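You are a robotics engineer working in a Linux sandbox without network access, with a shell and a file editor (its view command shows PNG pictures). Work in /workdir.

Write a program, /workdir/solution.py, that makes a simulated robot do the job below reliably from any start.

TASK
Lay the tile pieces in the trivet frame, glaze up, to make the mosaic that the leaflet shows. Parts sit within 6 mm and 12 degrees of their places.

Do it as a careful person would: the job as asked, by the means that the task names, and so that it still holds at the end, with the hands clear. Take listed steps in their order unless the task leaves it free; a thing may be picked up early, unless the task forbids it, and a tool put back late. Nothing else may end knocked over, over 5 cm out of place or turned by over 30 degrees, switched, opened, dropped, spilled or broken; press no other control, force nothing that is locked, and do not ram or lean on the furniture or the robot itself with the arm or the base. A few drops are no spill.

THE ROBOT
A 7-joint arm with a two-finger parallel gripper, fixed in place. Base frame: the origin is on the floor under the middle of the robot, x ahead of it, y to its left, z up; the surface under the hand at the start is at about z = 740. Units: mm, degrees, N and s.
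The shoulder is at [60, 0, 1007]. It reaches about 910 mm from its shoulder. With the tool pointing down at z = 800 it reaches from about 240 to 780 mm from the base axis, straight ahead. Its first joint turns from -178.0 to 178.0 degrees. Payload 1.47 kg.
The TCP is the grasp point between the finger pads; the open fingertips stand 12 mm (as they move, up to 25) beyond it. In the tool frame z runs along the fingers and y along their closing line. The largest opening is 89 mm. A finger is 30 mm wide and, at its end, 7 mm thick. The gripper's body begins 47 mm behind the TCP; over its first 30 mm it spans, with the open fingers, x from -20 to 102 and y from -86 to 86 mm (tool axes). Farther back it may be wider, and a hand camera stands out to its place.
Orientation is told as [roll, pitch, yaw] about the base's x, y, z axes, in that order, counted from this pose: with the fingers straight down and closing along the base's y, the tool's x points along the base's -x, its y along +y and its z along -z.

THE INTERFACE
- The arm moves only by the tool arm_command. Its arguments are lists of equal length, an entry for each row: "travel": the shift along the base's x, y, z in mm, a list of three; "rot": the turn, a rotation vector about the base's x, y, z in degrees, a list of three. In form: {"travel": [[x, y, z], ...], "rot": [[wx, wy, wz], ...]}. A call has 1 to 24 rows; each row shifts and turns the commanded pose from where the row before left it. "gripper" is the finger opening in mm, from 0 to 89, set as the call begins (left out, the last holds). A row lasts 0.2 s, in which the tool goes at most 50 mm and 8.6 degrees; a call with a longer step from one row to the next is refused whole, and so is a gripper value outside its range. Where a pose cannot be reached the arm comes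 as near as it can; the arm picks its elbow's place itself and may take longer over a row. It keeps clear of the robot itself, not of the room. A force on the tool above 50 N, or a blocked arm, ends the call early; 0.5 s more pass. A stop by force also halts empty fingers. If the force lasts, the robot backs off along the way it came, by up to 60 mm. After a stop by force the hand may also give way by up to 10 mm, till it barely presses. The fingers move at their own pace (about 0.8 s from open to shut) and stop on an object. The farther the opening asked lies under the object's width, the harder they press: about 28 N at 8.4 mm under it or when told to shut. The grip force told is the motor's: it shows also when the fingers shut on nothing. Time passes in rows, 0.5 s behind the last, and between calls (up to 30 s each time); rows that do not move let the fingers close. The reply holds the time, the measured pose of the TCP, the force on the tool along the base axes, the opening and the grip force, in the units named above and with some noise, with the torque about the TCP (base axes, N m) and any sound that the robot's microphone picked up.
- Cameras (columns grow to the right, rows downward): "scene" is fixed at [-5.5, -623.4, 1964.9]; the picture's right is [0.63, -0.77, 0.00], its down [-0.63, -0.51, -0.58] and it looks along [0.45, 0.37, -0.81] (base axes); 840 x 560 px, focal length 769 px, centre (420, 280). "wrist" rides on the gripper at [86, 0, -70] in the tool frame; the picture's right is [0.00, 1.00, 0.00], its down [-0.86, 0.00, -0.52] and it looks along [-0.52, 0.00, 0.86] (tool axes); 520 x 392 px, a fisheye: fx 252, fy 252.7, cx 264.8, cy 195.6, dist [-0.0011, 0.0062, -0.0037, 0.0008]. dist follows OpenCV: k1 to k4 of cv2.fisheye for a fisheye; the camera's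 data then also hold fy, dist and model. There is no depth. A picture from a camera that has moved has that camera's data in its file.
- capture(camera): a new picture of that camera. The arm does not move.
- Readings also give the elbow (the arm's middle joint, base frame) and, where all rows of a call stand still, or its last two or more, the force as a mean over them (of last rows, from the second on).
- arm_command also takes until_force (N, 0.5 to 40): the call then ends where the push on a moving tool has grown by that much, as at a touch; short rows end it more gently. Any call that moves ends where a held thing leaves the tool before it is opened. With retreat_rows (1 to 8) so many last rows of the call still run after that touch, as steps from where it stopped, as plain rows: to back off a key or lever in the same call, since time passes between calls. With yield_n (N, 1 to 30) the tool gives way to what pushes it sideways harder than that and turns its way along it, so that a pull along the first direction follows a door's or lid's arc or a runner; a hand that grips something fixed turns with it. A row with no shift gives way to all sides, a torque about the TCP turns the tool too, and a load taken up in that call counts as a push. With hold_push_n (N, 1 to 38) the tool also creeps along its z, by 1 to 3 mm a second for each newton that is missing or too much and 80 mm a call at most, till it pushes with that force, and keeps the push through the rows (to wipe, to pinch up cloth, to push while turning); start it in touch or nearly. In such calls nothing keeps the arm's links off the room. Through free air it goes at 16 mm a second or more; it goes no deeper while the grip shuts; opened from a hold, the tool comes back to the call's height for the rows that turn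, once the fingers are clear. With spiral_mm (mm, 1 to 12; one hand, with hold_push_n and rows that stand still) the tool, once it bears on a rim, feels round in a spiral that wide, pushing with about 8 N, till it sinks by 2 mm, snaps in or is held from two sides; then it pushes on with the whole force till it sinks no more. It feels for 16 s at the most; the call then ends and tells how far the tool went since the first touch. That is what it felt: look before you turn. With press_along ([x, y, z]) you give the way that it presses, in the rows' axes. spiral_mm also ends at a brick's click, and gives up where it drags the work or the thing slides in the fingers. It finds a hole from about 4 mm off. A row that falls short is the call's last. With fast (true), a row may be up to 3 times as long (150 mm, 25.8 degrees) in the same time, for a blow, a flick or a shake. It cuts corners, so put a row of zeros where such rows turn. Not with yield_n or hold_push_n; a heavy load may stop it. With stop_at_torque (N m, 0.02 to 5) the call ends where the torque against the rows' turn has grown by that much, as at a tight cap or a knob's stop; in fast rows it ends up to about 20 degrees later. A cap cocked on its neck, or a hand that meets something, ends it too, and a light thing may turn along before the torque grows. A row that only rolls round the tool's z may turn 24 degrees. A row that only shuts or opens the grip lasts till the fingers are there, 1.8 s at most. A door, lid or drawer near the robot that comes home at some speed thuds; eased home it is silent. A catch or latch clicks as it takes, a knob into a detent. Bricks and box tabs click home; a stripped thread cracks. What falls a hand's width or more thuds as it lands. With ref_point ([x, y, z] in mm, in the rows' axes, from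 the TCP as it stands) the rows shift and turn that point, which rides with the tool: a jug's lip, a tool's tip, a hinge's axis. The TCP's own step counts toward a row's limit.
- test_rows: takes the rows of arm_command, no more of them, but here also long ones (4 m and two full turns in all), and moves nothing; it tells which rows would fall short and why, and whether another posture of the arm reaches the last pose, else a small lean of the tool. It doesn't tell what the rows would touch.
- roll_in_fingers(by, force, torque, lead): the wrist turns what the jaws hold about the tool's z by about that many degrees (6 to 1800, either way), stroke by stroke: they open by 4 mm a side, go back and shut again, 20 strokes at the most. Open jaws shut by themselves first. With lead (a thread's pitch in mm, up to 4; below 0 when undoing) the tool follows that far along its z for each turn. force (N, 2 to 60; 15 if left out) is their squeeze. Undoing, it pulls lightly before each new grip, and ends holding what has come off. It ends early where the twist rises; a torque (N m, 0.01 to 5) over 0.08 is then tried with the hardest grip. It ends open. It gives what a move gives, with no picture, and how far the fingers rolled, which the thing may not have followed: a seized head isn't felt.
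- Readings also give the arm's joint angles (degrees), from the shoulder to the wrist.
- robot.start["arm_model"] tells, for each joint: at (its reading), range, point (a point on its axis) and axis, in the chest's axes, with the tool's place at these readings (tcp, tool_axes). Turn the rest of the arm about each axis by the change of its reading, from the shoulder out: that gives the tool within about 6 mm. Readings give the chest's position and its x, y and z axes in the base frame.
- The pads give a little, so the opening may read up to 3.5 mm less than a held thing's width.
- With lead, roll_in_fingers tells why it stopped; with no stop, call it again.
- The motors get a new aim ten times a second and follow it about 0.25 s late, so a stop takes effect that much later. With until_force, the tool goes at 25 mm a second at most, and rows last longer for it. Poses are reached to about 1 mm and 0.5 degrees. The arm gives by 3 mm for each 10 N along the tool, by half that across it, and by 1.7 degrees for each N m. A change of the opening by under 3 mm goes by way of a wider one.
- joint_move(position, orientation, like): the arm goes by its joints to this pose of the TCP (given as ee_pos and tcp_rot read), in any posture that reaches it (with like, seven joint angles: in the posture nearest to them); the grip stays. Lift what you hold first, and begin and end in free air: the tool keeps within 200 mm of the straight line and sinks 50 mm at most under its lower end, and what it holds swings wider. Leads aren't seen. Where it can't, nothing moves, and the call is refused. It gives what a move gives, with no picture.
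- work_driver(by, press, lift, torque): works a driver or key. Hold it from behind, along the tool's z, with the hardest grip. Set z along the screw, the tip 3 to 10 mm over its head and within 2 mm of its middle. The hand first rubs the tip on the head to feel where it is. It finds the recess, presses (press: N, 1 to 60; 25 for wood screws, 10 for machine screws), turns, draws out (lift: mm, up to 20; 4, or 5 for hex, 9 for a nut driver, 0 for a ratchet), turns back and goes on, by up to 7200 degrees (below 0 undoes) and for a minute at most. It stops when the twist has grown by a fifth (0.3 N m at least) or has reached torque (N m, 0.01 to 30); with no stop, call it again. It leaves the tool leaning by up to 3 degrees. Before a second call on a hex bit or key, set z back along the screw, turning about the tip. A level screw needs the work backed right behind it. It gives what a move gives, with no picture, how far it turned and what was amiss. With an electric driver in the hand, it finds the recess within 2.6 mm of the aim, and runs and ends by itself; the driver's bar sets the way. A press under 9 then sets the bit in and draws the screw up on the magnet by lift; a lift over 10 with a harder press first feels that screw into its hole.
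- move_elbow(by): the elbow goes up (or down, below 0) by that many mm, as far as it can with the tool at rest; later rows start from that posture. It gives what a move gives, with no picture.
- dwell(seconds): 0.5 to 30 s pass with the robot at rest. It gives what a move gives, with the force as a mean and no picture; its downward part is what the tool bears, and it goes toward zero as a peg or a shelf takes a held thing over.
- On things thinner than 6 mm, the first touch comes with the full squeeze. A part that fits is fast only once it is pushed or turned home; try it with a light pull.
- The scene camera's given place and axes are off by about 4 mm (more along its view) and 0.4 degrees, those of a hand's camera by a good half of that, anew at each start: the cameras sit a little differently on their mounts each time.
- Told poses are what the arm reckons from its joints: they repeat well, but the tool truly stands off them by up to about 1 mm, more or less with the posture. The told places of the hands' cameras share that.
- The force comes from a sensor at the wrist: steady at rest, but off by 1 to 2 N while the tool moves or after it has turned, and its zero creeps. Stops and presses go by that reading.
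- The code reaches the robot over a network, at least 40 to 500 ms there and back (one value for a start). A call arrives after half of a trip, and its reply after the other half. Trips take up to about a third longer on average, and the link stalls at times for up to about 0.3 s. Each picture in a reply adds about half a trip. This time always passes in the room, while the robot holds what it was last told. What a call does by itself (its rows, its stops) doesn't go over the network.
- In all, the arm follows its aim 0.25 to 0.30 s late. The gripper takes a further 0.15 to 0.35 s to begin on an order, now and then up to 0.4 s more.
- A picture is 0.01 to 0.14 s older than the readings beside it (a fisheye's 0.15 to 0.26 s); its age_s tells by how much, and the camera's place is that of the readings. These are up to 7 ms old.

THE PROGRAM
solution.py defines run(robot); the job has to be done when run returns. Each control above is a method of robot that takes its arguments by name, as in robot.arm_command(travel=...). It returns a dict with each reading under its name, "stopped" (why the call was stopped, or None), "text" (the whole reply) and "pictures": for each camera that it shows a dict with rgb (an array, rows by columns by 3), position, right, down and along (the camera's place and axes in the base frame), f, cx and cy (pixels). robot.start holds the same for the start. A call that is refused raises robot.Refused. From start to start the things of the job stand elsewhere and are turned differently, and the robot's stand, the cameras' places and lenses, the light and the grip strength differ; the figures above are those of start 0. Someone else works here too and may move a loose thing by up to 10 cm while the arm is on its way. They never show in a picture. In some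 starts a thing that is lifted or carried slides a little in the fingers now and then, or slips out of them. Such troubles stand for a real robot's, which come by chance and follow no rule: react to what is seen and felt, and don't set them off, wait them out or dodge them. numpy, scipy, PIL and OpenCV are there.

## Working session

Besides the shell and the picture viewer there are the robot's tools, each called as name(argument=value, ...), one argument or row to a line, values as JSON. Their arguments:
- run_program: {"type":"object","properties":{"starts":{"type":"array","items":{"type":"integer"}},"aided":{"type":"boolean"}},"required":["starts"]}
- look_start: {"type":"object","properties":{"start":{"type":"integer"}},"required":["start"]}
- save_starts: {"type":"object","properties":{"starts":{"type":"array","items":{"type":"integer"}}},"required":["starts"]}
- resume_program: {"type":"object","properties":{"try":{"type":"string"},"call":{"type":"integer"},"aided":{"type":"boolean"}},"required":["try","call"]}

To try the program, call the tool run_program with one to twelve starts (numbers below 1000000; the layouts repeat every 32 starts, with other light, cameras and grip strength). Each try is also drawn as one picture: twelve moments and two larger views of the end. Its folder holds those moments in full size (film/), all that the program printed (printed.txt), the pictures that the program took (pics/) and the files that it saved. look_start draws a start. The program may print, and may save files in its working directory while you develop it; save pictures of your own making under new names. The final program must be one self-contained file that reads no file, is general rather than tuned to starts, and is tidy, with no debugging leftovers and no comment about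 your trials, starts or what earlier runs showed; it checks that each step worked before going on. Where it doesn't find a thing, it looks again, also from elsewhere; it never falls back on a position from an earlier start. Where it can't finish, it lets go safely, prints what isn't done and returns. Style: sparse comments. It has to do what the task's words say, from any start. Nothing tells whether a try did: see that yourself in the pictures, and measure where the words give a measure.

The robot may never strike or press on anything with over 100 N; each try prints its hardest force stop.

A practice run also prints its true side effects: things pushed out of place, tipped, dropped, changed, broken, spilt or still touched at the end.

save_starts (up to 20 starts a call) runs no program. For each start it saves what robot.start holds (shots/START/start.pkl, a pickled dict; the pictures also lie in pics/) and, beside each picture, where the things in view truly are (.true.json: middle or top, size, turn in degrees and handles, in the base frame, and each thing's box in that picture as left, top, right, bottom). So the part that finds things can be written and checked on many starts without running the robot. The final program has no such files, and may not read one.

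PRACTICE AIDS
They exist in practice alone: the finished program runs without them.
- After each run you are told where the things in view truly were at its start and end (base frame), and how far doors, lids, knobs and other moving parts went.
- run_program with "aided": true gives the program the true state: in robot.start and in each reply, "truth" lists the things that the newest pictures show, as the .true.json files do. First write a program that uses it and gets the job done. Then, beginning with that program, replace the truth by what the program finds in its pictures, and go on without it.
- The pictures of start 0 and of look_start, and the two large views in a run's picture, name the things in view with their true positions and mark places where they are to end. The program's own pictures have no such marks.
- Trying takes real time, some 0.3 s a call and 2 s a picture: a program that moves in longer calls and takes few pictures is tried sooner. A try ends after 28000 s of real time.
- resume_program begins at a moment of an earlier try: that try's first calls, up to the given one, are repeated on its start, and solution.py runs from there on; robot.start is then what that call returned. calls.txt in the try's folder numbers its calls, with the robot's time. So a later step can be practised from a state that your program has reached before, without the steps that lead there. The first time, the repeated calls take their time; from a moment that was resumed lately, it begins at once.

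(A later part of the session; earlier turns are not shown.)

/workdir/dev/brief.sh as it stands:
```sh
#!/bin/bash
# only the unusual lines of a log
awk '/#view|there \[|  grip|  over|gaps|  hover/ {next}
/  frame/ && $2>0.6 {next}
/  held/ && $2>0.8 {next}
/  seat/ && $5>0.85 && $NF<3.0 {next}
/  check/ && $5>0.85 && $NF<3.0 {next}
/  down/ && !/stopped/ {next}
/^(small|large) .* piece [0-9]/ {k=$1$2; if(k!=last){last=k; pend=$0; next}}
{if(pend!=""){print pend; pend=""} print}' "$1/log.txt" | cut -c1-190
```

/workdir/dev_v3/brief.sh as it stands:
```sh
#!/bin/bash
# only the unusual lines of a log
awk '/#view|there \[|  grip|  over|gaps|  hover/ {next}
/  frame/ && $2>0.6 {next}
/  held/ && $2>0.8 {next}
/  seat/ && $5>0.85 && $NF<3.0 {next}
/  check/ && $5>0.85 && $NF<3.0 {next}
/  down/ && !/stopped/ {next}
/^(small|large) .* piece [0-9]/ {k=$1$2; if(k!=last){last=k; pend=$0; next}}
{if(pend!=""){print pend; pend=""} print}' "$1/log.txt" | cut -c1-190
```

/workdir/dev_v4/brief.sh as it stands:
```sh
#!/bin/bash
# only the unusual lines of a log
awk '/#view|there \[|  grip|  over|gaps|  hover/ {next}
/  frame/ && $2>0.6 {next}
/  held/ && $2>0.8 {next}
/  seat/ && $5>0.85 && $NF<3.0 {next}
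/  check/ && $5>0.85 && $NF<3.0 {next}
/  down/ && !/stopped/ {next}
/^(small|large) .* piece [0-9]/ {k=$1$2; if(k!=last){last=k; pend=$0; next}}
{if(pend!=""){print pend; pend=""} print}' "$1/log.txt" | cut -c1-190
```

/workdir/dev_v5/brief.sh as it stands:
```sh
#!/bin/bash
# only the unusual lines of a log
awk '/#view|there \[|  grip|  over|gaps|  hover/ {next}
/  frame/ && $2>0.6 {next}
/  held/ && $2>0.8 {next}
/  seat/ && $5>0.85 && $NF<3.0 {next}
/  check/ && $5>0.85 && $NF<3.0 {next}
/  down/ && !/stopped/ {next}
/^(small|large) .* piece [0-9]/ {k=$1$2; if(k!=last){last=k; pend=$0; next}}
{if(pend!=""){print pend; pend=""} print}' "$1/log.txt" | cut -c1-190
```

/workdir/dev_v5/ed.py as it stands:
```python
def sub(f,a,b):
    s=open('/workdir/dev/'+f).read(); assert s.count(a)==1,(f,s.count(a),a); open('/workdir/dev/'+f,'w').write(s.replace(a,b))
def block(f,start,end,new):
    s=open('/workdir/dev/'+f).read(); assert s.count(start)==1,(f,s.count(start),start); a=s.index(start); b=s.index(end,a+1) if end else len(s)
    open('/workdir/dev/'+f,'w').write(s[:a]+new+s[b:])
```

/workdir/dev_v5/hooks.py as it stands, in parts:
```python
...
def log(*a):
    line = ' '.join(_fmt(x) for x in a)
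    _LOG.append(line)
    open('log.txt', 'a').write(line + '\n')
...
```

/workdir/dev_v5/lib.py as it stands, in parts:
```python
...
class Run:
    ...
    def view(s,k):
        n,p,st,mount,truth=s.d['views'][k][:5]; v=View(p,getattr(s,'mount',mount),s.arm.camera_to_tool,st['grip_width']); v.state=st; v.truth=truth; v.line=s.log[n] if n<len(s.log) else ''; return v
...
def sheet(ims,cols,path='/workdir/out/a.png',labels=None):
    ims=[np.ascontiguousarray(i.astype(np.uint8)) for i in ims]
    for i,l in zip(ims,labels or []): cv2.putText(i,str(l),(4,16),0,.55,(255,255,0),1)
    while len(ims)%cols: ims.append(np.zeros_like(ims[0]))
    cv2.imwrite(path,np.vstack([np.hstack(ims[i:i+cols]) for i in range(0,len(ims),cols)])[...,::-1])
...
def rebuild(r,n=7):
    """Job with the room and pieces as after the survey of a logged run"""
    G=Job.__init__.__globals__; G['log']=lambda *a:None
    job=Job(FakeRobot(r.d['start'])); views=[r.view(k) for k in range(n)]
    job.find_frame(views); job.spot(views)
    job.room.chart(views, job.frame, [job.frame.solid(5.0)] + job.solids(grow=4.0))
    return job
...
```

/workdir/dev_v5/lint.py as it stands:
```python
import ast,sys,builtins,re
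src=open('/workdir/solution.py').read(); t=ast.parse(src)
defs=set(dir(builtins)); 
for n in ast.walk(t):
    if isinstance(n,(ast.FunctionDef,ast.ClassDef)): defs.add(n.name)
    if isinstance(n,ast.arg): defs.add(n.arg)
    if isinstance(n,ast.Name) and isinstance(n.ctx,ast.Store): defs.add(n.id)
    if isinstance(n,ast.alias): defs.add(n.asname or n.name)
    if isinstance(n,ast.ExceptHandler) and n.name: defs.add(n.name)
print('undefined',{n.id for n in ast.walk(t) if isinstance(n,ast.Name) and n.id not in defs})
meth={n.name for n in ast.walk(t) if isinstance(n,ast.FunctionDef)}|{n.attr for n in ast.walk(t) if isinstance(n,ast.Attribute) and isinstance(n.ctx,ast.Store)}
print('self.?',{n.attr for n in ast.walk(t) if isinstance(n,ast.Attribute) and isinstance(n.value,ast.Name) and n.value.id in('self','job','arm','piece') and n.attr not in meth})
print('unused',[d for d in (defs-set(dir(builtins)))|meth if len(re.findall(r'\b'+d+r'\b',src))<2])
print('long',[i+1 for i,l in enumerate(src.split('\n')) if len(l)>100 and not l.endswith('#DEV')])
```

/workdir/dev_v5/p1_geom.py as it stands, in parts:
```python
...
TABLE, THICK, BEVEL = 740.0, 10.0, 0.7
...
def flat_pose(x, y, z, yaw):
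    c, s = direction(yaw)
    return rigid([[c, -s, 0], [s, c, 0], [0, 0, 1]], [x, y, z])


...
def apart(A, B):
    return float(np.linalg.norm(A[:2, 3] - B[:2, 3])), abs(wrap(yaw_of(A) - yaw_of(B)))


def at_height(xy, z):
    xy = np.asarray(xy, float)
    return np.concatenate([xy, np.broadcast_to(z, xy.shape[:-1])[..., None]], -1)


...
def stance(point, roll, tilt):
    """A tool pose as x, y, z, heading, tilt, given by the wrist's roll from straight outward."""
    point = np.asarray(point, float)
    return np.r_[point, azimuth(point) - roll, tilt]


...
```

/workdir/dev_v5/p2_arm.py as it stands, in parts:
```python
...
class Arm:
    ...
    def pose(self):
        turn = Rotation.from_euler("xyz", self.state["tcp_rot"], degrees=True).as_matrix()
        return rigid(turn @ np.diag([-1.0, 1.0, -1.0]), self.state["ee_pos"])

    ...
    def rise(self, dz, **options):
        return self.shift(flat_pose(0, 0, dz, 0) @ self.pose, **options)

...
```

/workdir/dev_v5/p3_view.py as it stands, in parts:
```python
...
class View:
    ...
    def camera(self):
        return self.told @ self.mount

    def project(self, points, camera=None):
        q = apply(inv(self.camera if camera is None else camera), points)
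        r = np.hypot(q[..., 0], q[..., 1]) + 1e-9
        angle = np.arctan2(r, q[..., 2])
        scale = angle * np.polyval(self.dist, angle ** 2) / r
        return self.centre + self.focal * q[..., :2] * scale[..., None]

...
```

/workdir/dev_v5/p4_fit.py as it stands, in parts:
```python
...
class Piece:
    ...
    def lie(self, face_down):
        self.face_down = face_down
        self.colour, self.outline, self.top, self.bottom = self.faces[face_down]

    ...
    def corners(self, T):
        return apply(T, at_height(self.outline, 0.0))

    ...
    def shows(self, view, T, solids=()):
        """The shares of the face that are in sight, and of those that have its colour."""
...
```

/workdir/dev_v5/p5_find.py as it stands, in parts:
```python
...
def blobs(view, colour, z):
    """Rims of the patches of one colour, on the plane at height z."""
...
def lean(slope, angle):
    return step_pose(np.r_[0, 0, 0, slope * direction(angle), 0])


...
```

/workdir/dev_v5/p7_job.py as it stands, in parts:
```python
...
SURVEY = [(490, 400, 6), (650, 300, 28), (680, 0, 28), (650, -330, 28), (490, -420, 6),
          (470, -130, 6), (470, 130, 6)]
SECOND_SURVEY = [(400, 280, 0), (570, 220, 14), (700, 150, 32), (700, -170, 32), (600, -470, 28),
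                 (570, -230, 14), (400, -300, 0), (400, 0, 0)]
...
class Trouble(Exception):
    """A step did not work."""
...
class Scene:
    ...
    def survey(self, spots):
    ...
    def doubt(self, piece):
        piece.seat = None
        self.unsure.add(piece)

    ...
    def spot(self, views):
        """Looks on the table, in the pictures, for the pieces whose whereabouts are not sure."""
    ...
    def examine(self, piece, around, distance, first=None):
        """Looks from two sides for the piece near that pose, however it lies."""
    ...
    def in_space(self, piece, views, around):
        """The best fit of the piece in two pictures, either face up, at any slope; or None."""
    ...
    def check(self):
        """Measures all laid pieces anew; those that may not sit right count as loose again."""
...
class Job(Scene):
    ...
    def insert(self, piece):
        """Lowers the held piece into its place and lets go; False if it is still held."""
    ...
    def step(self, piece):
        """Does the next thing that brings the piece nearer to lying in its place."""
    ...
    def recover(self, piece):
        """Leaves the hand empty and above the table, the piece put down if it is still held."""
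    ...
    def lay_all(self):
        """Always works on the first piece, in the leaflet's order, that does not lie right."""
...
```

View /workdir/runs/020_start11/film.png

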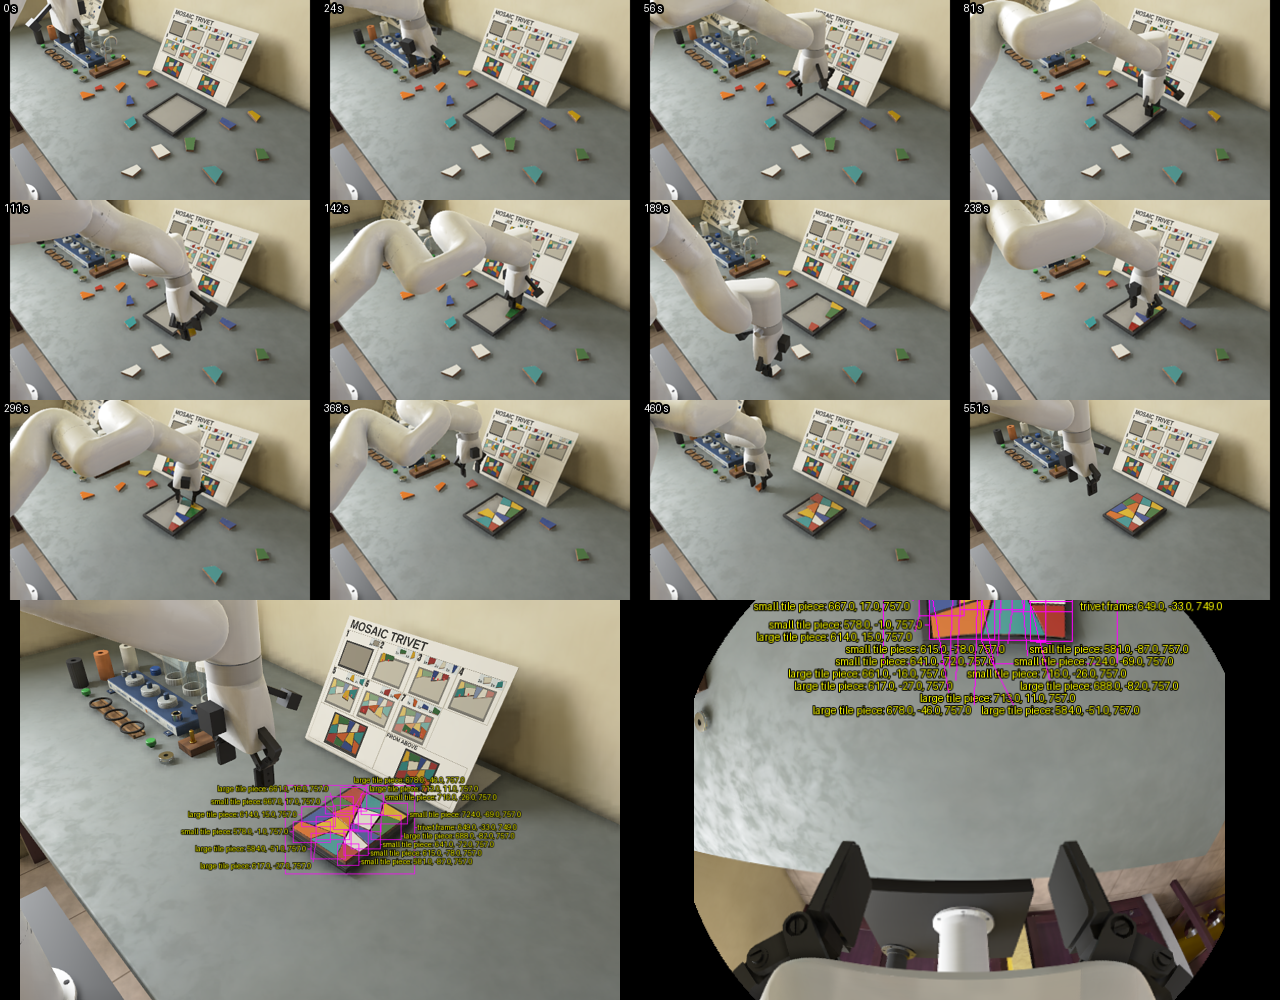

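```bash
cd /workdir && for s in 9 10 11 13 16 5; do echo == $s; dev/brief.sh runs/020_start$s | cut -c1-170 | head -14; done; cat > /tmp/f.py <<'E'
import sys; sys.path.insert(0,'/workdir/dev')
from lib import *
ims=[];lab=[]
for run in ('020_start11','020_start9'):
    r=Run(run)
    for k in (7,8,9): ims.append(r.view(k).rgb); lab.append(f'{run} {k}')
sheet(ims,3,labels=lab)
E
python /tmp/f.py
```

```text
== 9
  find [393 42 36] [[644.38 50.62] [664.22 70.64] [665.12 30.96]]
touch 739.04 [-0.50 -0.20 0.00]
calib 0.77 [642.27 50.95 739.04] -89.01
missing []
large red piece 281.40
  TROUBLE the fingers shut on nothing
large red piece 296.30
  examine [[0.96 False 583.37 362.46 749.83 1.24]]
large red piece 302.80
== 10
  find [423 0 0 43] [[680.51 33.35] [611.59 748.40] [590.65 627.62] [694.62 3.06]]
touch 739.84 [-0.10 0.00 0.50]
calib 0.77 [681.19 34.68 739.84] -101.45
missing []
small red piece 113.50
  aside 675.00 225.00 None [-0.10 0.00 -0.10]
small red piece 136.40
== 11
  find [472 0 0 0] [[651.17 -29.66] [611.17 746.67] [611.72 592.21] [198.47 -63.59]]
touch 740.04 [0.10 0.30 0.20]
calib 0.77 [649.33 -33.13 740.04] -177.02
missing []
small yellow piece 89.50
  aside 645.00 -255.00 None [0.10 -0.10 0.20]
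small yellow piece 120.60
small teal piece 271.40
  update small red piece 0.95 [0.89 0.17] 0.73
large yellow piece 299.70
  update small red piece 0.91 [-0.68 0.27] -0.70
large orange piece 396.00
  TROUBLE stopped in row 9: the held thing left the tool; the commanded pose is now the measured one
large orange piece 414.30
== 13
  find [396 0 33 0] [[630.61 63.28] [611.23 85.17] [667.82 519.50] [712.07 522.83]]
touch 740.04 [0.20 0.00 0.70]
calib 0.77 [628.64 63.47 740.04] -92.40
missing []
small white piece 146.10
  update small red piece 1.00 [0.58 0.51] 0.84
small teal piece 226.80
  aside 630.00 330.00 None [0.20 0.00 -0.30]
small teal piece 255.50
  update small red piece 0.86 [-0.55 -0.49] -1.64
large teal piece 320.50
  held 0.79 0.69 [0.52 0.06 0.55] [-0.05 0.16 0.17] slope 0.20
large red piece 346.80
  TROUBLE stopped in row 6: the held thing left the tool; the commanded pose is now the measured one
== 16
  find [413 0 29] [[614.99 25.54] [595.10 689.05] [667.21 521.12]]
touch 740.04 [0.30 0.00 0.40]
calib 0.78 [613.52 31.28 740.04] -92.03
missing []
large blue piece 392.80
  update large green piece 1.00 [0.10 0.76] -0.54
== 5
  find [325 0 0 0] [[608.22 -230.81] [615.13 446.35] [191.33 -69.91] [786.76 479.98]]
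touch 740.24 [-0.20 0.10 0.30]
calib 0.78 [607.80 -232.30 740.24] -84.02
missing []
small red piece 114.40
  seat small red piece 0.77 drift [0.64 -0.55] 0.01 off 0.56
  examine [[0.95 False 669.14 -298.40 763.23 1.86]]
small blue piece 172.00
small blue piece 175.80
  aside 495.00 60.00 None [0.20 0.10 0.20]
small blue piece 203.80
large teal piece 315.50
large teal piece 325.70
  aside 360.00 -420.00 None [-0.10 -0.20 -0.50]
```

View /workdir/out/a.png

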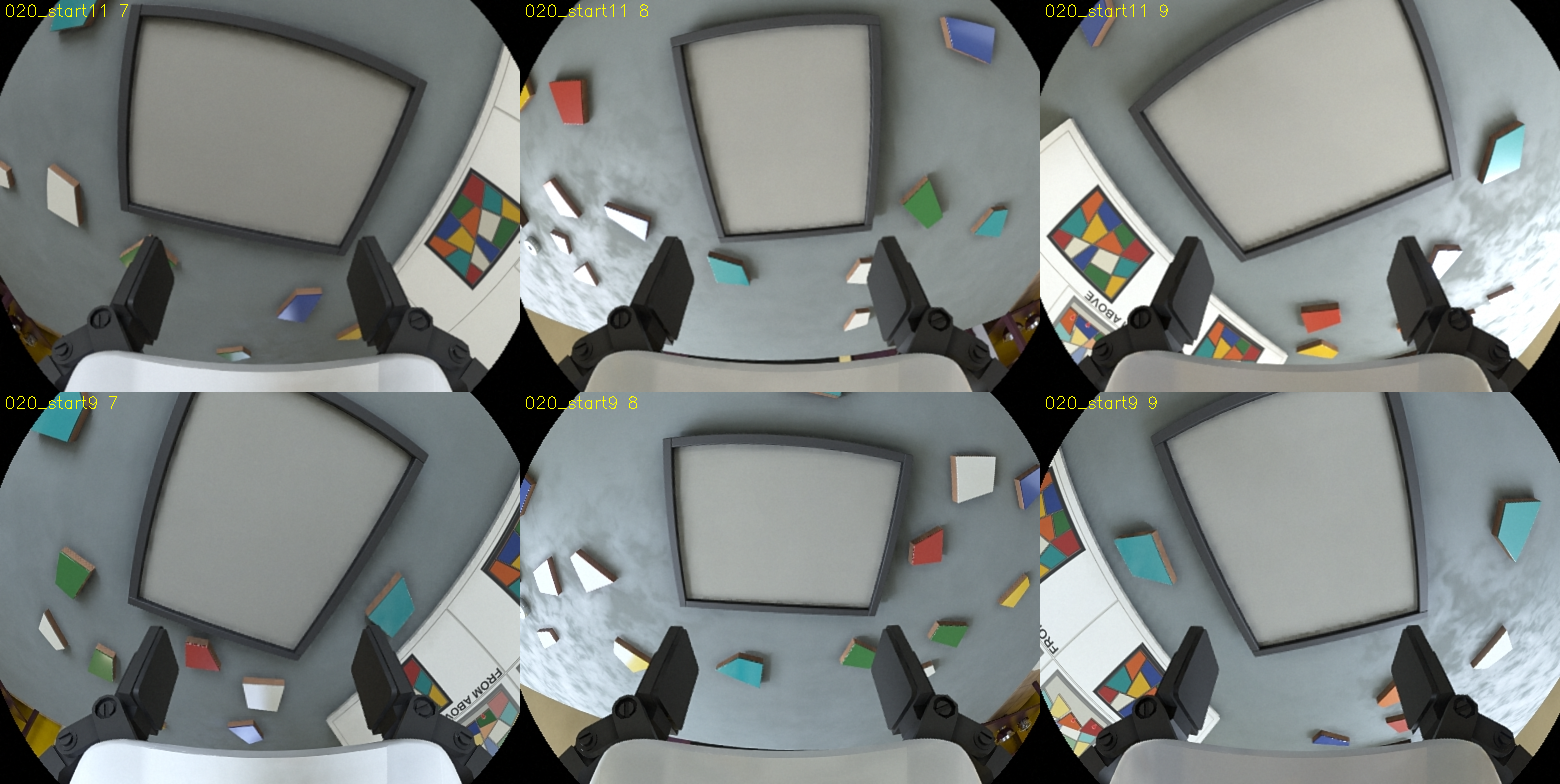

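```bash
cd /workdir && grep -n -A22 'large red piece 281.40' runs/020_start9/log.txt | cut -c1-220; echo; grep -A36 'small red piece 114.40' runs/020_start5/log.txt | cut -c1-220; echo; for s in 11 13 5; do echo == $s; dev/brief.sh runs/020_start$s | cut -c1-170 | tail -n +15; done
```

```text
177:large red piece 281.40
178-  gaps [1.49 4.00 40.30]
179-    #view 55
180-  hover [572.92 354.19 768.09 -67.70 -5.00] 47.60 True 0.36 fit 1.00 True [0.72 0.42]
181-  there [0.34 -0.44 0.51 -0.11 0.10]
182-  grip -10.90 0.10 [1.44 0.66 6.01 -0.08 0.30] [-0.30 -0.10 0.60]
183-  TROUBLE the fingers shut on nothing
184-large red piece 296.30
185-    #view 56
186-    #view 57
187-  examine [[0.96 False 583.37 362.46 749.83 1.24]]
188-large red piece 302.80
189-  gaps [1.49 4.00 40.30]
190-    #view 58
191-  hover [581.16 356.44 768.01 -67.90 -10.00] 47.60 True 5.72 fit 0.98 True [0.26 0.13]
192-  there [0.34 -0.21 0.29 -0.23 -0.00]
193-  grip -0.10 26.90 [0.34 -0.21 0.29 -0.23 -0.00] [-0.30 0.10 -0.10]
194-    #view 59
195-  held 1.00 0.90 [0.26 0.26 0.12] [-0.00 0.50 0.16] slope 0.51
196-    #view 60
197-  held 1.00 0.90 [0.07 -0.01 0.04] [0.01 0.17 -0.03] slope 0.20
198-  frame 0.97 190 [-0.09 0.19] 0.30 0.06
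199-  over [-0.64 -0.43 13.00] 0.14

small red piece 114.40
  gaps [60.38 114.12]
    #view 20
  hover [730.58 -246.24 770.55 102.67 0.00] 33.07 True 0.12 fit 1.00 True [0.52 0.31]
  there [0.07 -0.44 0.65 0.04 -0.20]
  grip 0.13 27.50 [0.17 -0.54 0.95 0.04 -0.20] [-0.20 0.00 0.40]
    #view 21
  held 1.00 0.86 [-0.83 0.40 -0.01] [0.01 0.47 0.48] slope 0.48
    #view 22
  held 1.00 0.86 [-0.07 0.01 -0.10] [0.01 0.32 0.15] slope 0.25
  frame 0.94 32 [0.51 0.61] 0.18 0.33
  over [0.26 0.78 12.12] 0.06
  down [-0.25 -0.25] 0.00 lift 0.50  [-0.14 -0.62 0.32] -0.44 [-0.20 0.30 -0.40]
    #view 23
    #view 24
  frame 1.00 41 [-0.14 -0.13] 0.34 0.08
  frame 0.92 95 [-0.05 -0.62] 0.14 0.11
  seat small red piece 0.77 drift [0.64 -0.55] 0.01 off 0.56
  examine [[0.95 False 669.14 -298.40 763.23 1.86]]
small white piece 145.30
  gaps [3.53 24.30 72.52]
    #view 25
  hover [449.91 -248.98 769.69 -109.62 0.00] 43.37 True 0.00 fit 1.00 True [0.40 0.44]
  there [0.09 0.34 -0.29 0.28 -0.00]
  grip -0.17 28.10 [0.29 0.24 -0.19 0.18 0.00] [0.30 0.00 0.20]
    #view 26
  held 0.89 0.80 [-0.15 0.11 0.06] [0.01 0.25 0.05] slope 0.28
    #view 27
  held 0.96 0.85 [-0.07 0.26 -0.21] [0.01 0.09 -0.10] slope 0.35
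  frame 1.00 74 [-0.60 0.39] 0.14 0.19
  over [0.66 -0.37 12.42] 0.16
  down [-0.25 -0.25] 0.00 lift 5.30  [-0.44 0.03 4.82] 0.16 [0.00 0.00 -0.30]
    #view 28
    #view 29
  frame 0.94 97 [0.21 0.16] 0.39 0.03
  frame 0.95 138 [0.05 -0.55] 0.52 0.13
  seat small white piece 1.00 drift [-0.27 -0.63] 0.14 off 0.88

== 11
  examine [[1.00 False 542.95 155.34 750.05 0.77]]
large orange piece 418.80
== 13
large red piece 363.20
  update small yellow piece 0.96 [0.59 0.04] 2.64
  seat large red piece 0.27 drift [-7.92 -5.32] 5.43 off 69.40
  examine [[0.97 False 644.56 177.18 761.35 22.93]]
large red piece 367.80
  aside 630.00 315.00 None [-0.40 -0.20 -0.50]
large red piece 395.20
  update small red piece 1.00 [1.70 0.65] 1.19
large blue piece 478.40
  update large green piece 0.97 [0.22 0.36] -1.06
  update large orange piece 0.91 [0.35 1.63] -0.38
small green piece 508.50
  update large orange piece 1.00 [-0.39 -1.47] 0.64
  seat small green piece 1.00 drift [-0.49 1.76] 2.26 off 3.42
  check small green piece 1.00 0.31 off 3.11
== 5
large teal piece 353.90
large blue piece 471.60
  aside 360.00 -420.00 None [0.10 0.00 -0.30]
large blue piece 498.90
```

```bash
cd /workdir && grep -n 'TRIAL upset\|TROUBLE\|TRIAL done' runs/019_start12/log.txt | head -40; grep -n -B12 -A30 '#view 66$' runs/019_start12/log.txt | cut -c1-200; cat /tmp/s.py
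```

```text
15:TRIAL upset large green piece flip
23:TRIAL done
52:TRIAL upset small yellow piece edge
60:TRIAL done
83:TRIAL upset small red piece flip
84:  TROUBLE in trial the arm fell short
122:TRIAL done
145:TRIAL upset small white piece flip
160:TRIAL done
275:  TROUBLE it is not in sight
319:  TROUBLE it is not in sight
360:  TROUBLE it is not in sight
361:TRIAL upset small blue piece edge
369:TRIAL done
398:TRIAL upset large white piece flip
406:TRIAL done
441:TRIAL upset small teal piece flip
449:TRIAL done
457:  TROUBLE the fingers met something
492:TRIAL upset large yellow piece edge
499:  TROUBLE in trial stopped in row 9: the held thing left the tool; the commanded pose is now the measured one
520:TRIAL done
549:TRIAL upset large teal piece flip
557:TRIAL done
600:TRIAL upset large red piece flip
615:TRIAL done
659:TRIAL upset large orange piece edge
676:TRIAL done
706:TRIAL upset small orange piece flip
723:TRIAL done
771:TRIAL upset large blue piece flip
786:TRIAL done
847:TRIAL upset small green piece edge
853:  TROUBLE in trial it slipped out
864:TRIAL done
150-    #view 63
151-  held 0.89 0.73 [-0.10 0.42 -0.20] [-0.00 0.57 -0.68] slope 0.66
152-  aside 390.00 195.00 None [0.00 -0.60 -0.30]
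153-    #view 64
154-  hover [388.44 187.40 765.12 101.81 64.00] 43.37 True 0.36 fit 1.00 True [0.90 0.53]
155-  there [-0.56 -0.03 0.48 0.06 -0.60]
156-  grip -0.17 27.00 [-0.56 -0.13 0.58 -0.03 -0.50] [0.30 -0.20 0.30]
157-    #view 65
158-  held 1.00 0.89 [0.84 1.06 -0.35] [-0.00 1.13 0.31] slope 1.23
159-  overturn [405.00 195.00 797.04 -30.52 -48.00] None [-0.20 -0.30 -22.14 -0.10 0.10] [-24.30 39.30 39.90 115.20 9.70 68.50 40.50] 112.53 16.10
160-TRIAL done
161-small white piece 474.70
162:    #view 66
163-    #view 67
164-  examine []
165-    #view 68
166-    #view 69
167-    #view 70
168-    #view 71
169-    #view 72
170-    #view 73
171-    #view 74
172-    #view 75
173-    #view 76
174-  examine []
175-    #view 77
176-    #view 78
177-  examine [[0.79 False 387.74 430.89 770.74 34.48] [0.79 False 385.18 434.18 767.42 36.21] [0.84 False 381.40 434.78 766.36 40.52]]
178-small white piece 531.80
179-    #view 79
180-    #view 80
181-  examine []
182-    #view 81
183-    #view 82
184-    #view 83
185-    #view 84
186-    #view 85
187-    #view 86
188-    #view 87
189-    #view 88
190-    #view 89
191-  examine []
192-    #view 90
import sys,time; sys.path.insert(0,'/workdir/dev')
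from lib import *
np.set_printoptions(precision=1,suppress=True,linewidth=200)
r=Run('015_start16'); p=P['large green']
job=rebuild(r); job.frame.pose=r.d['frame']
true=None
for k in list(range(12,36)):
    v=r.view(k); t=time.time(); g=leaning_poses(v,p,740.)
    print(k,round(time.time()-t,2),' | '.join('%.2f %s s%.0f d%.0f y%.0f'%(m,T[:2,3].round(),slope_of(T),bearing(T[:2,2]),yaw_of(T)) for m,T in g))
for a,b in ((12,13),(21,22),(23,24),(34,35)):
    vs=[r.view(a),r.view(b)]
    for v in vs:
        for m,T in leaning_poses(v,p,740.):
            t=time.time(); f=triangulate(p,vs,T,v.camera[:3,3],740.,job.state_at); print(a,round(m,2),round(f.score,2),f.good,f.pose[:3,3],round(slope_of(f.pose)),round(bearing(f.pose[:2,2])),round(yaw_of(f.pose)),round(time.time()-t,1),[np.round(p.shows(u,f.pose),2) for u in vs])
```

```bash
cd /workdir && cat > /tmp/u.py <<'E'
import sys,time; sys.path.insert(0,'/workdir/dev')
from lib import *
np.set_printoptions(precision=1,suppress=True,linewidth=200)
ims=[];lab=[]
for run,ks in (('019_start12',(66,67,68,74)),('019_start17',(108,109,199,200,61,62))):
    r=Run(run); job=rebuild(r)
    for k in ks:
        v=r.view(k); im=v.rgb.copy(); out=[]
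        for ring,area in blobs(v,'clay',780.):
            mid,sides,ang=cv2.minAreaRect(ring.astype(np.float32))
            off=np.linalg.norm(np.array(mid)-v.camera[:2,3])/(v.camera[2,3]-780)
            if 5<min(sides)<17 and 18<max(sides)<90 and off<1.3 and area>.5*sides[0]*sides[1]:
                out.append(f'{np.round(mid)} {min(sides):.0f}x{max(sides):.0f}')
                cv2.polylines(im,[v.project(at_height(ring,780.)).astype(np.int32)],True,(255,0,255),1)
        print(run,k,out); ims.append(im); lab.append(k)
sheet(ims[:9],3,labels=lab)
E
python /tmp/u.py
```

```text
019_start12 66 ['[389. 200.] 6x51']
019_start12 67 ['[383. 192.] 6x38']
019_start12 68 ['[727. 244.] 10x20']
019_start12 74 []
019_start17 108 []
019_start17 109 ['[635. 516.] 11x26', '[553. 376.] 5x56', '[636. 517.] 8x22']
019_start17 199 []
019_start17 200 ['[636. 513.] 11x28', '[555. 384.] 9x48', '[636. 515.] 8x24']
019_start17 61 ['[ 508. -135.] 6x50']
019_start17 62 ['[ 504. -146.] 6x38']
```

View /workdir/out/a.png

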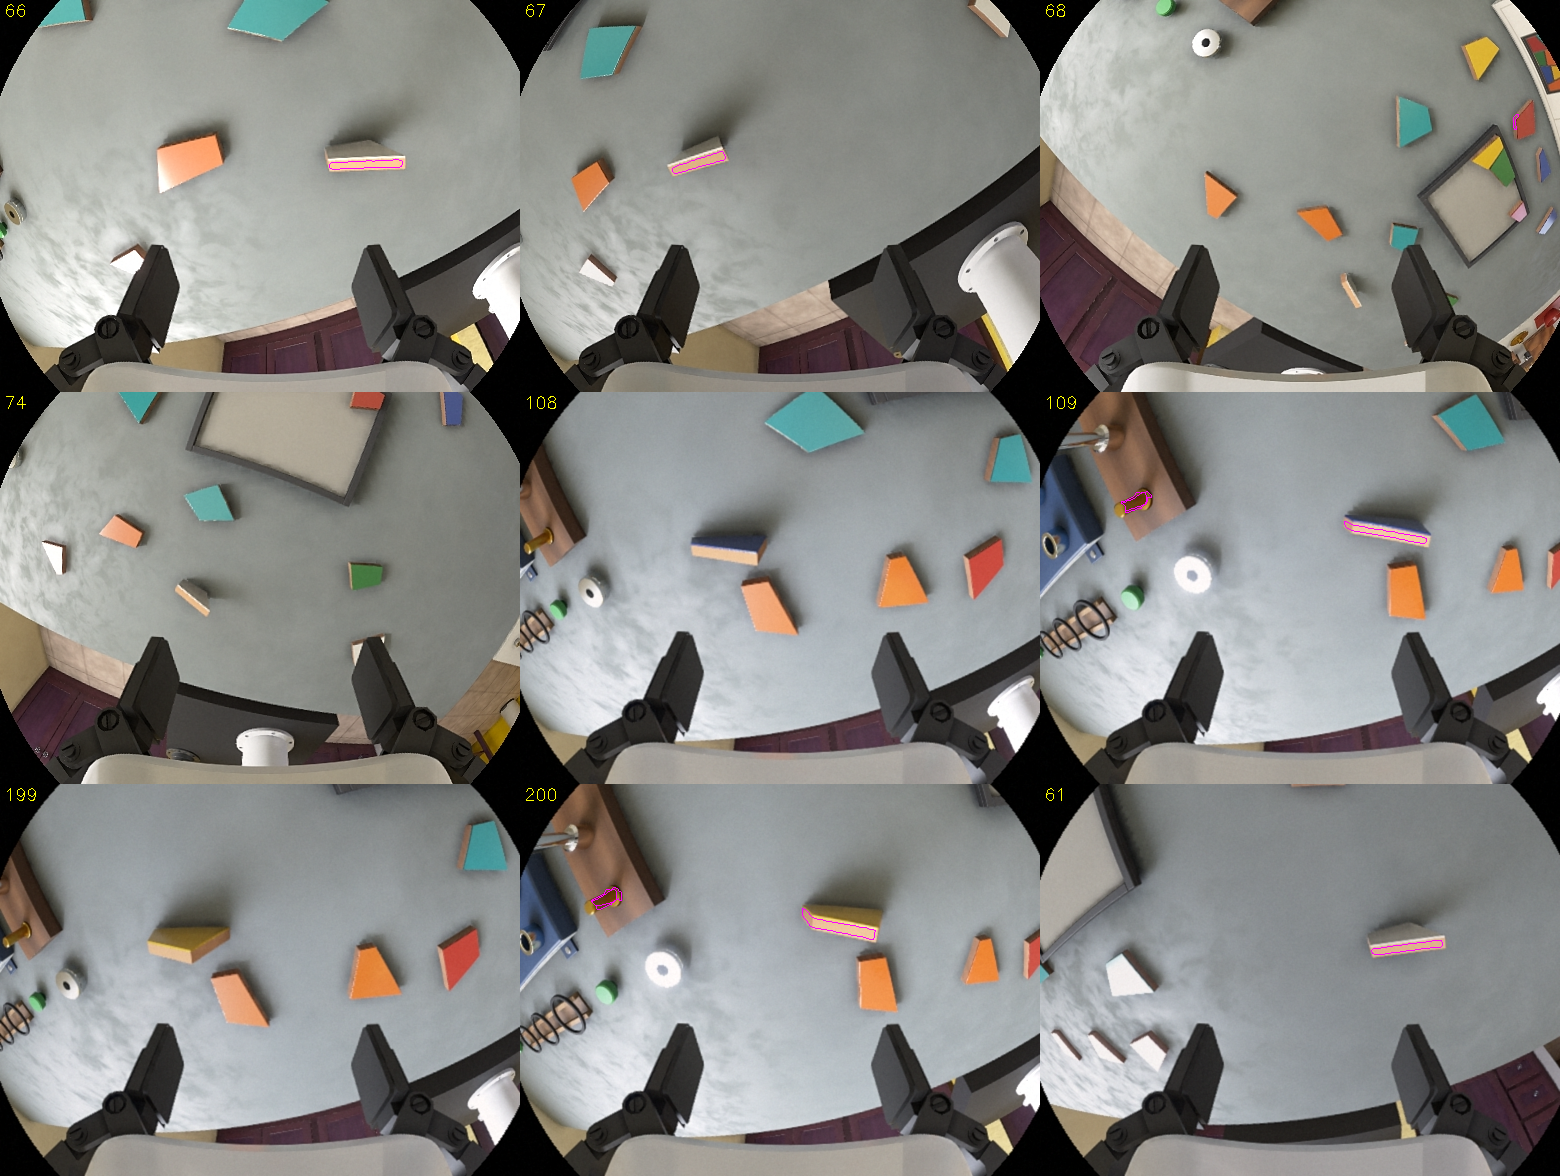

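```bash
cd /workdir && grep -n 'examine \[\[' runs/019_start12/log.txt | sed -n 1,40p | cut -c1-200 | awk -F: '$1>160 && $1<362'; cat > /tmp/u.py <<'E'
import sys,time; sys.path.insert(0,'/workdir/dev')
from lib import *
np.set_printoptions(precision=1,suppress=True,linewidth=200)
r=Run('019_start12'); job=rebuild(r); job.frame.pose=r.d['frame']
p=[q for q in job.pieces if q.name.startswith('small white')][0]
vs=[r.view(77),r.view(78)]
job.doubt(p)
for q in job.pieces: print(q.name,None if q.pose is None else q.pose[:3,3])
f=job.in_space(p,vs,flat_pose(385,434,760,0))
ims=[]
for v in vs:
    im=v.rgb.copy()
    if f: cv2.polylines(im,[v.project(p.corners(f.pose)).astype(np.int32)],True,(255,0,255),1); print(f.score,p.shows(v,f.pose))
    ims.append(im)
sheet(ims,2)
E
python /tmp/u.py
```

```text
177:  examine [[0.79 False 387.74 430.89 770.74 34.48] [0.79 False 385.18 434.18 767.42 36.21] [0.84 False 381.40 434.78 766.36 40.52]]
194:  examine [[0.84 False 382.12 434.41 766.97 39.30]]
231:  examine [[0.94 False 438.77 281.95 773.18 40.61]]
336:  examine [[0.84 False 381.70 434.30 766.80 40.09]]
large green piece [587.1 -49.3 750. ]
small yellow piece [ 671.5 -176.3  750. ]
small red piece [664.4 424.8 750. ]
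small white piece [462.  127.8 750. ]
small blue piece [769.3 100.1 750. ]
large white piece [360.7 -70.  750. ]
small teal piece [495.8 207.5 750. ]
large yellow piece [749.7 332.2 750. ]
large teal piece [610.4 332.1 750. ]
large red piece [764.9 202.7 750. ]
large orange piece [365.6 442.9 750. ]
small orange piece [433.2 317.6 750. ]
large blue piece [745.  -42.2 750. ]
small green piece [471.2  -7.7 750. ]
```

View /workdir/out/a.png

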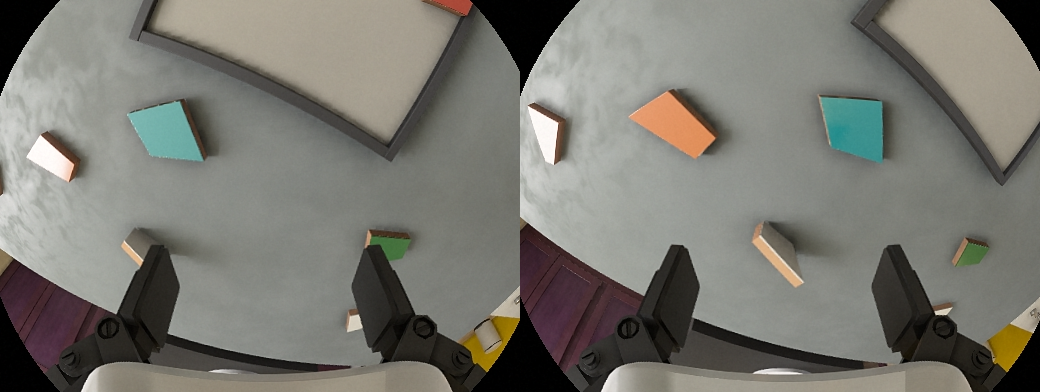

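```bash
cd /workdir && cat dev/ed.py && python - <<'E'
import sys; sys.path.insert(0,'/workdir/dev')
from ed import *
block('p7_job.py','    def search(self, piece):','    def check(self):','''    def finds(self, piece, around):
        """Whether the piece shows near that pose; if it does far off, it is looked at again."""
        with suppress(Trouble):
            return self.examine(piece, around, 170.0) and (
                piece not in self.unsure or self.examine(piece, piece.pose, 170.0))
        return False

    def search(self, piece):
        """Looks where the piece was, then all over the table, and from low down in case it stands."""
        last = piece.pose
        if last is not None and self.finds(piece, last):
            return
        for spots in (SURVEY, SECOND_SURVEY):
            views, clues, places = self.survey(spots), [], []
            for face_down in (True, False):
                piece.lie(face_down)
                clues += [(misfit + (0.0 if last is None else apart(pose, last)[0] / 300.0), pose)
                          for misfit, pose, _ in self.clues(piece, views)]
            self.spot(views)
            if piece not in self.unsure:
                return
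            for _, pose in sorted(clues, key=lambda clue: clue[0]):
                if len(places) < 4 and all(apart(pose, other)[0] > 25.0 for other in places):
                    places.append(pose)
            if last is not None and spots is SURVEY:
                places[1:1] = [flat_pose(*last[:2, 3], self.table + 2 * THICK, yaw) @ lean(90, 90)
                               for yaw in (180, 70, -70)]
            if any(self.finds(piece, pose) for pose in places):
                return
        piece.pose = last
        raise Trouble("it is not in sight")

''')
E
sed -n '/def finds/,/def check/p' dev/p7_job.py | tail -8
cp dev/trial.py dev/trial_flip.py
cat > dev/trial.py <<'E'


def trial(job):
    global OVERTURNED
    def lay(n):
        for p in job.pieces[n:]: job.tries[p] += 1000
        job.lay_all()
        for p in job.pieces[n:]: job.tries[p] -= 1000
    for k, p in enumerate(job.pieces[:8]):
        if k not in (1, 3, 4, 5, 7): lay(k + 1); continue
        OVERTURNED = -26.0
        p.faces.reverse(); p.lie(True); job.known_grips.clear()
        log('TRIAL upset', p.name, 'edge')
        grip = job.arm.grip
        def grip2(w):
            if job.arm.stance[4] < -20 and w > job.arm.opening + 15: job.arm.rise(-25.0, mm=2.0, until_force=2.5)
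            return grip(w)
        job.arm.grip = grip2
        for _ in range(8):
            if not p.face_down: break
            job.grip = None
            try: job.step(p)
            except Trouble as t: log('  TROUBLE in trial', t); job.recover(p)
        del job.arm.grip
        p.faces.reverse(); p.lie(False); job.known_grips.clear(); OVERTURNED = -48.0
        log('TRIAL done')
        lay(k + 1)
E
./build.sh trial; python dev/lint.py
```

```text
def sub(f,a,b):
    s=open('/workdir/dev/'+f).read(); assert s.count(a)==1,(f,s.count(a),a); open('/workdir/dev/'+f,'w').write(s.replace(a,b))
def block(f,start,end,new):
    s=open('/workdir/dev/'+f).read(); assert s.count(start)==1,(f,s.count(start),start); a=s.index(start); b=s.index(end,a+1) if end else len(s)
    open('/workdir/dev/'+f,'w').write(s[:a]+new+s[b:])
                places[1:1] = [flat_pose(*last[:2, 3], self.table + 2 * THICK, yaw) @ lean(90, 90)
                               for yaw in (180, 70, -70)]
            if any(self.finds(piece, pose) for pose in places):
                return
        piece.pose = last
        raise Trouble("it is not in sight")

    def check(self):
1990 solution.py
undefined set()
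self.? set()
unused ['_look']
long [1437, 1961, 1963, 1979]
```

run_program(
  starts=[12,2],
  aided=true,
)

```text
start 12: the program ran to its end; ended at 959 s after 522 calls; force stops 0; side effects: none; picture: runs/021_start12/film.png
truly, at the start (base frame, mm): trivet frame middle [629.0, 151.0, 749.0], turned -92.0 degrees; small tile piece middle [667.0, 423.0, 745.0], turned -18.0 degrees; small tile piece middle [463.0, 129.0, 745.0], turned -51.0 degrees; small tile piece middle [674.0, -172.0, 745.0], turned 138.0 degrees; small tile piece middle [772.0, 105.0, 745.0], turned 176.0 degrees; small tile piece middle [478.0, -6.0, 745.0], turned -59.0 degrees; small tile piece middle [435.0, 320.0, 745.0], turned -17.0 degrees; small tile piece middle [501.0, 209.0, 745.0], turned 16.0 degrees; large tile piece middle [366.0, 447.0, 745.0], turned 13.0 degrees; large tile piece middle [590.0, -47.0, 745.0], turned 180.0 degrees; large tile piece middle [748.0, -45.0, 745.0], turned -159.0 degrees; large tile piece middle [756.0, 333.0, 745.0], turned -95.0 degrees; large tile piece middle [769.0, 207.0, 745.0], turned -26.0 degrees; large tile piece middle [615.0, 332.0, 745.0], turned 139.0 degrees; large tile piece middle [363.0, -71.0, 745.0], turned -71.0 degrees
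truly, at the end (base frame, mm): trivet frame middle [629.0, 151.0, 749.0], turned -92.0 degrees; small tile piece middle [678.0, 78.0, 757.0], turned -91.0 degrees; small tile piece middle [670.0, 111.0, 757.0], turned -93.0 degrees; small tile piece middle [670.0, 223.0, 757.0], turned -93.0 degrees; small tile piece middle [667.0, 138.0, 757.0], turned -92.0 degrees; small tile piece middle [581.0, 171.0, 757.0], turned -91.0 degrees; small tile piece middle [590.0, 81.0, 757.0], turned -91.0 degrees; small tile piece middle [627.0, 218.0, 757.0], turned -92.0 degrees; large tile piece middle [614.0, 164.0, 757.0], turned -92.0 degrees; large tile piece middle [681.0, 185.0, 757.0], turned -92.0 degrees; large tile piece middle [578.0, 119.0, 757.0], turned -92.0 degrees; large tile piece middle [620.0, 117.0, 757.0], turned -92.0 degrees; large tile piece middle [589.0, 218.0, 757.0], turned -92.0 degrees; large tile piece middle [641.0, 85.0, 757.0], turned -92.0 degrees; large tile piece middle [644.0, 179.0, 757.0], turned -92.0 degrees
14 of 14 pieces lie in their places.
time 958.9 views 142 troubles 1

start 2: the program ran to its end; ended at 1088 s after 565 calls; force stops 0; side effects: none; picture: runs/021_start2/film.png
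truly, at the start (base frame, mm): trivet frame middle [625.0, -40.0, 749.0], turned -90.0 degrees; small tile piece middle [319.0, 146.0, 745.0], turned 63.0 degrees; small tile piece middle [449.0, -69.0, 745.0], turned 31.0 degrees; small tile piece middle [650.0, -335.0, 745.0], turned 50.0 degrees; small tile piece middle [788.0, -47.0, 745.0], turned 18.0 degrees; small tile piece middle [489.0, -248.0, 745.0], turned 153.0 degrees; small tile piece middle [498.0, 257.0, 745.0], turned 166.0 degrees; small tile piece middle [592.0, 149.0, 745.0], turned -104.0 degrees; large tile piece middle [666.0, 254.0, 745.0], turned -81.0 degrees; large tile piece middle [589.0, -409.0, 745.0], turned -3.0 degrees; large tile piece middle [626.0, -203.0, 745.0], turned -79.0 degrees; large tile piece middle [456.0, 58.0, 745.0], turned -52.0 degrees; large tile piece middle [746.0, 134.0, 745.0], turned -154.0 degrees; large tile piece middle [821.0, -325.0, 745.0], turned 103.0 degrees; large tile piece middle [771.0, -192.0, 745.0], turned 149.0 degrees; knurled valve nut middle [515.0, 375.0, 747.0], turned -90.0 degrees
truly, at the end (base frame, mm): trivet frame middle [625.0, -40.0, 749.0], turned -90.0 degrees; small tile piece middle [677.0, -112.0, 757.0], turned -89.0 degrees; small tile piece middle [668.0, -77.0, 757.0], turned -91.0 degrees; small tile piece middle [664.0, 34.0, 757.0], turned -92.0 degrees; small tile piece middle [664.0, -51.0, 757.0], turned -90.0 degrees; small tile piece middle [577.0, -20.0, 757.0], turned -88.0 degrees; small tile piece middle [589.0, -110.0, 757.0], turned -87.0 degrees; small tile piece middle [622.0, 27.0, 757.0], turned -89.0 degrees; large tile piece middle [609.0, -27.0, 757.0], turned -90.0 degrees; large tile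 piece middle [675.0, -4.0, 757.0], turned -90.0 degrees; large tile piece middle [575.0, -73.0, 757.0], turned -90.0 degrees; large tile piece middle [618.0, -73.0, 757.0], turned -90.0 degrees; large tile piece middle [584.0, 27.0, 757.0], turned -90.0 degrees; large tile piece middle [639.0, -107.0, 757.0], turned -90.0 degrees; large tile piece middle [640.0, -12.0, 757.0], turned -89.0 degrees; knurled valve nut middle [515.0, 375.0, 747.0], turned -90.0 degrees
14 of 14 pieces lie in their places.
time 1087.7 views 152 troubles 1
```

```bash
cd /workdir && for s in 12 2; do echo == $s; grep 'TRIAL upset\|TROUBLE\|examine\|push ' runs/021_start$s/log.txt | cut -c1-130; done; sed -n 1437p solution.py
```

```text
== 12
TRIAL upset small yellow piece edge
  examine [[0.99 False 578.81 -114.32 749.98 0.15]]
TRIAL upset small white piece edge
  examine []
  examine []
  examine [[0.96 True 371.29 162.30 755.00 89.91]]
  push small white piece [383.96 149.05] [-0.88 -0.47] 24.00 [402.33 158.03 795.96 24.71 8.00] False [-0.33 -0.03 -2.36 0.11 0.10]
  examine [[1.00 False 359.29 155.70 750.06 0.46]]
TRIAL upset small blue piece edge
  examine [[0.98 False 677.58 -111.92 751.33 87.04]]
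  push small blue piece [686.44 -124.83] [-0.55 -0.83] 24.00 [699.81 -107.48 790.21 48.73 8.00] False [0.49 0.08 -1.71 -0.14 -0.20
  examine [[1.00 False 666.92 -128.60 750.41 2.93]]
TRIAL upset large white piece edge
  examine []
  examine []
  examine [[0.99 True 381.46 -143.46 764.28 89.95]]
  push large white piece [383.98 -149.32] [-0.88 0.48] 24.00 [402.72 -158.67 812.22 -24.74 8.00] False [-0.62 -0.03 -2.72 0.07 0.0
  examine [[0.99 False 360.62 -132.29 750.31 0.22]]
TRIAL upset large yellow piece edge
  examine [[0.79 False 526.12 417.77 757.43 89.50] [0.79 False 526.11 417.75 757.43 89.47]]
  push large yellow piece [518.71 412.30] [-0.94 0.33] 24.00 [538.57 405.63 803.39 -18.05 8.00] False [-0.37 0.57 -2.99 -0.21 0.10
  examine [[1.00 False 500.88 427.14 749.34 0.42]]
  TROUBLE stopped in row 8: the held thing left the tool; the commanded pose is now the measured one
  examine [[0.94 False 524.45 70.10 750.08 0.71]]
  examine [[0.93 False 525.09 69.12 750.25 2.72]]
== 2
TRIAL upset small yellow piece edge
  examine [[0.83 False 558.51 -292.16 751.33 86.45] [0.85 False 558.36 -292.11 750.80 86.38]]
  push small yellow piece [554.74 -286.59] [-0.86 0.50] 24.00 [572.86 -297.11 787.68 -30.08 8.00] False [0.14 0.41 -2.88 0.14 -0.0
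  examine [[1.00 False 540.25 -281.15 750.09 0.23]]
  examine [[0.93 False 679.84 -112.65 763.24 1.68]]
TRIAL upset small white piece edge
  examine []
  examine []
  examine [[1.00 True 458.83 -132.40 764.38 90.12]]
  push small white piece [468.44 -121.03] [-0.93 0.36] 24.00 [488.30 -127.66 812.39 -16.51 8.00] False [0.80 0.36 -1.39 -0.01 -0.1
  examine [[1.00 False 437.64 -123.94 750.27 0.12]]
TRIAL upset small blue piece edge
  examine []
  examine []
  examine [[0.91 True 495.73 131.07 752.50 89.79]]
  push small blue piece [497.52 145.47] [-0.97 -0.23] 24.00 [518.12 151.38 791.14 18.39 8.00] False [0.08 0.42 -1.64 0.12 0.20] [0
  examine [[1.00 False 485.91 128.80 749.96 0.67]]
TRIAL upset large white piece edge
  examine []
  examine [[0.99 True 546.10 -274.24 764.29 89.74]]
  push large white piece [548.43 -280.33] [-0.86 0.51] 24.00 [566.53 -290.88 812.14 -29.85 8.00] False [0.27 -0.12 -1.94 0.14 0.00
  examine [[1.00 False 531.64 -265.74 754.90 12.43]]
  TROUBLE stopped in row 4: the held thing left the tool; the commanded pose is now the measured one
  examine [[1.00 False 528.60 -276.64 755.40 11.68]]
TRIAL upset large yellow piece edge
  examine [[0.82 False 403.85 123.09 762.48 88.67]]
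  push large yellow piece [398.64 120.65] [-0.94 -0.35] 24.00 [418.32 127.82 816.83 19.61 8.00] False [0.08 0.48 -1.53 -0.14 -0.10
  examine [[1.00 False 372.06 112.70 750.01 0.32]]
        """Looks where the piece was, then all over the table, and from low down in case it stands."""
```

```bash
cd /workdir && python - <<'E'
import sys; sys.path.insert(0,'/workdir/dev')
from ed import *
sub('p7_job.py','"""Looks where the piece was, then all over the table, and from low down in case it stands."""','"""Looks where the piece was, all over the table, and from low down in case it stands."""')
E
./build.sh; python dev/lint.py
```

```text
1963 solution.py
undefined {'trial'}
self.? set()
unused ['_look']
long [1961, 1963]
```

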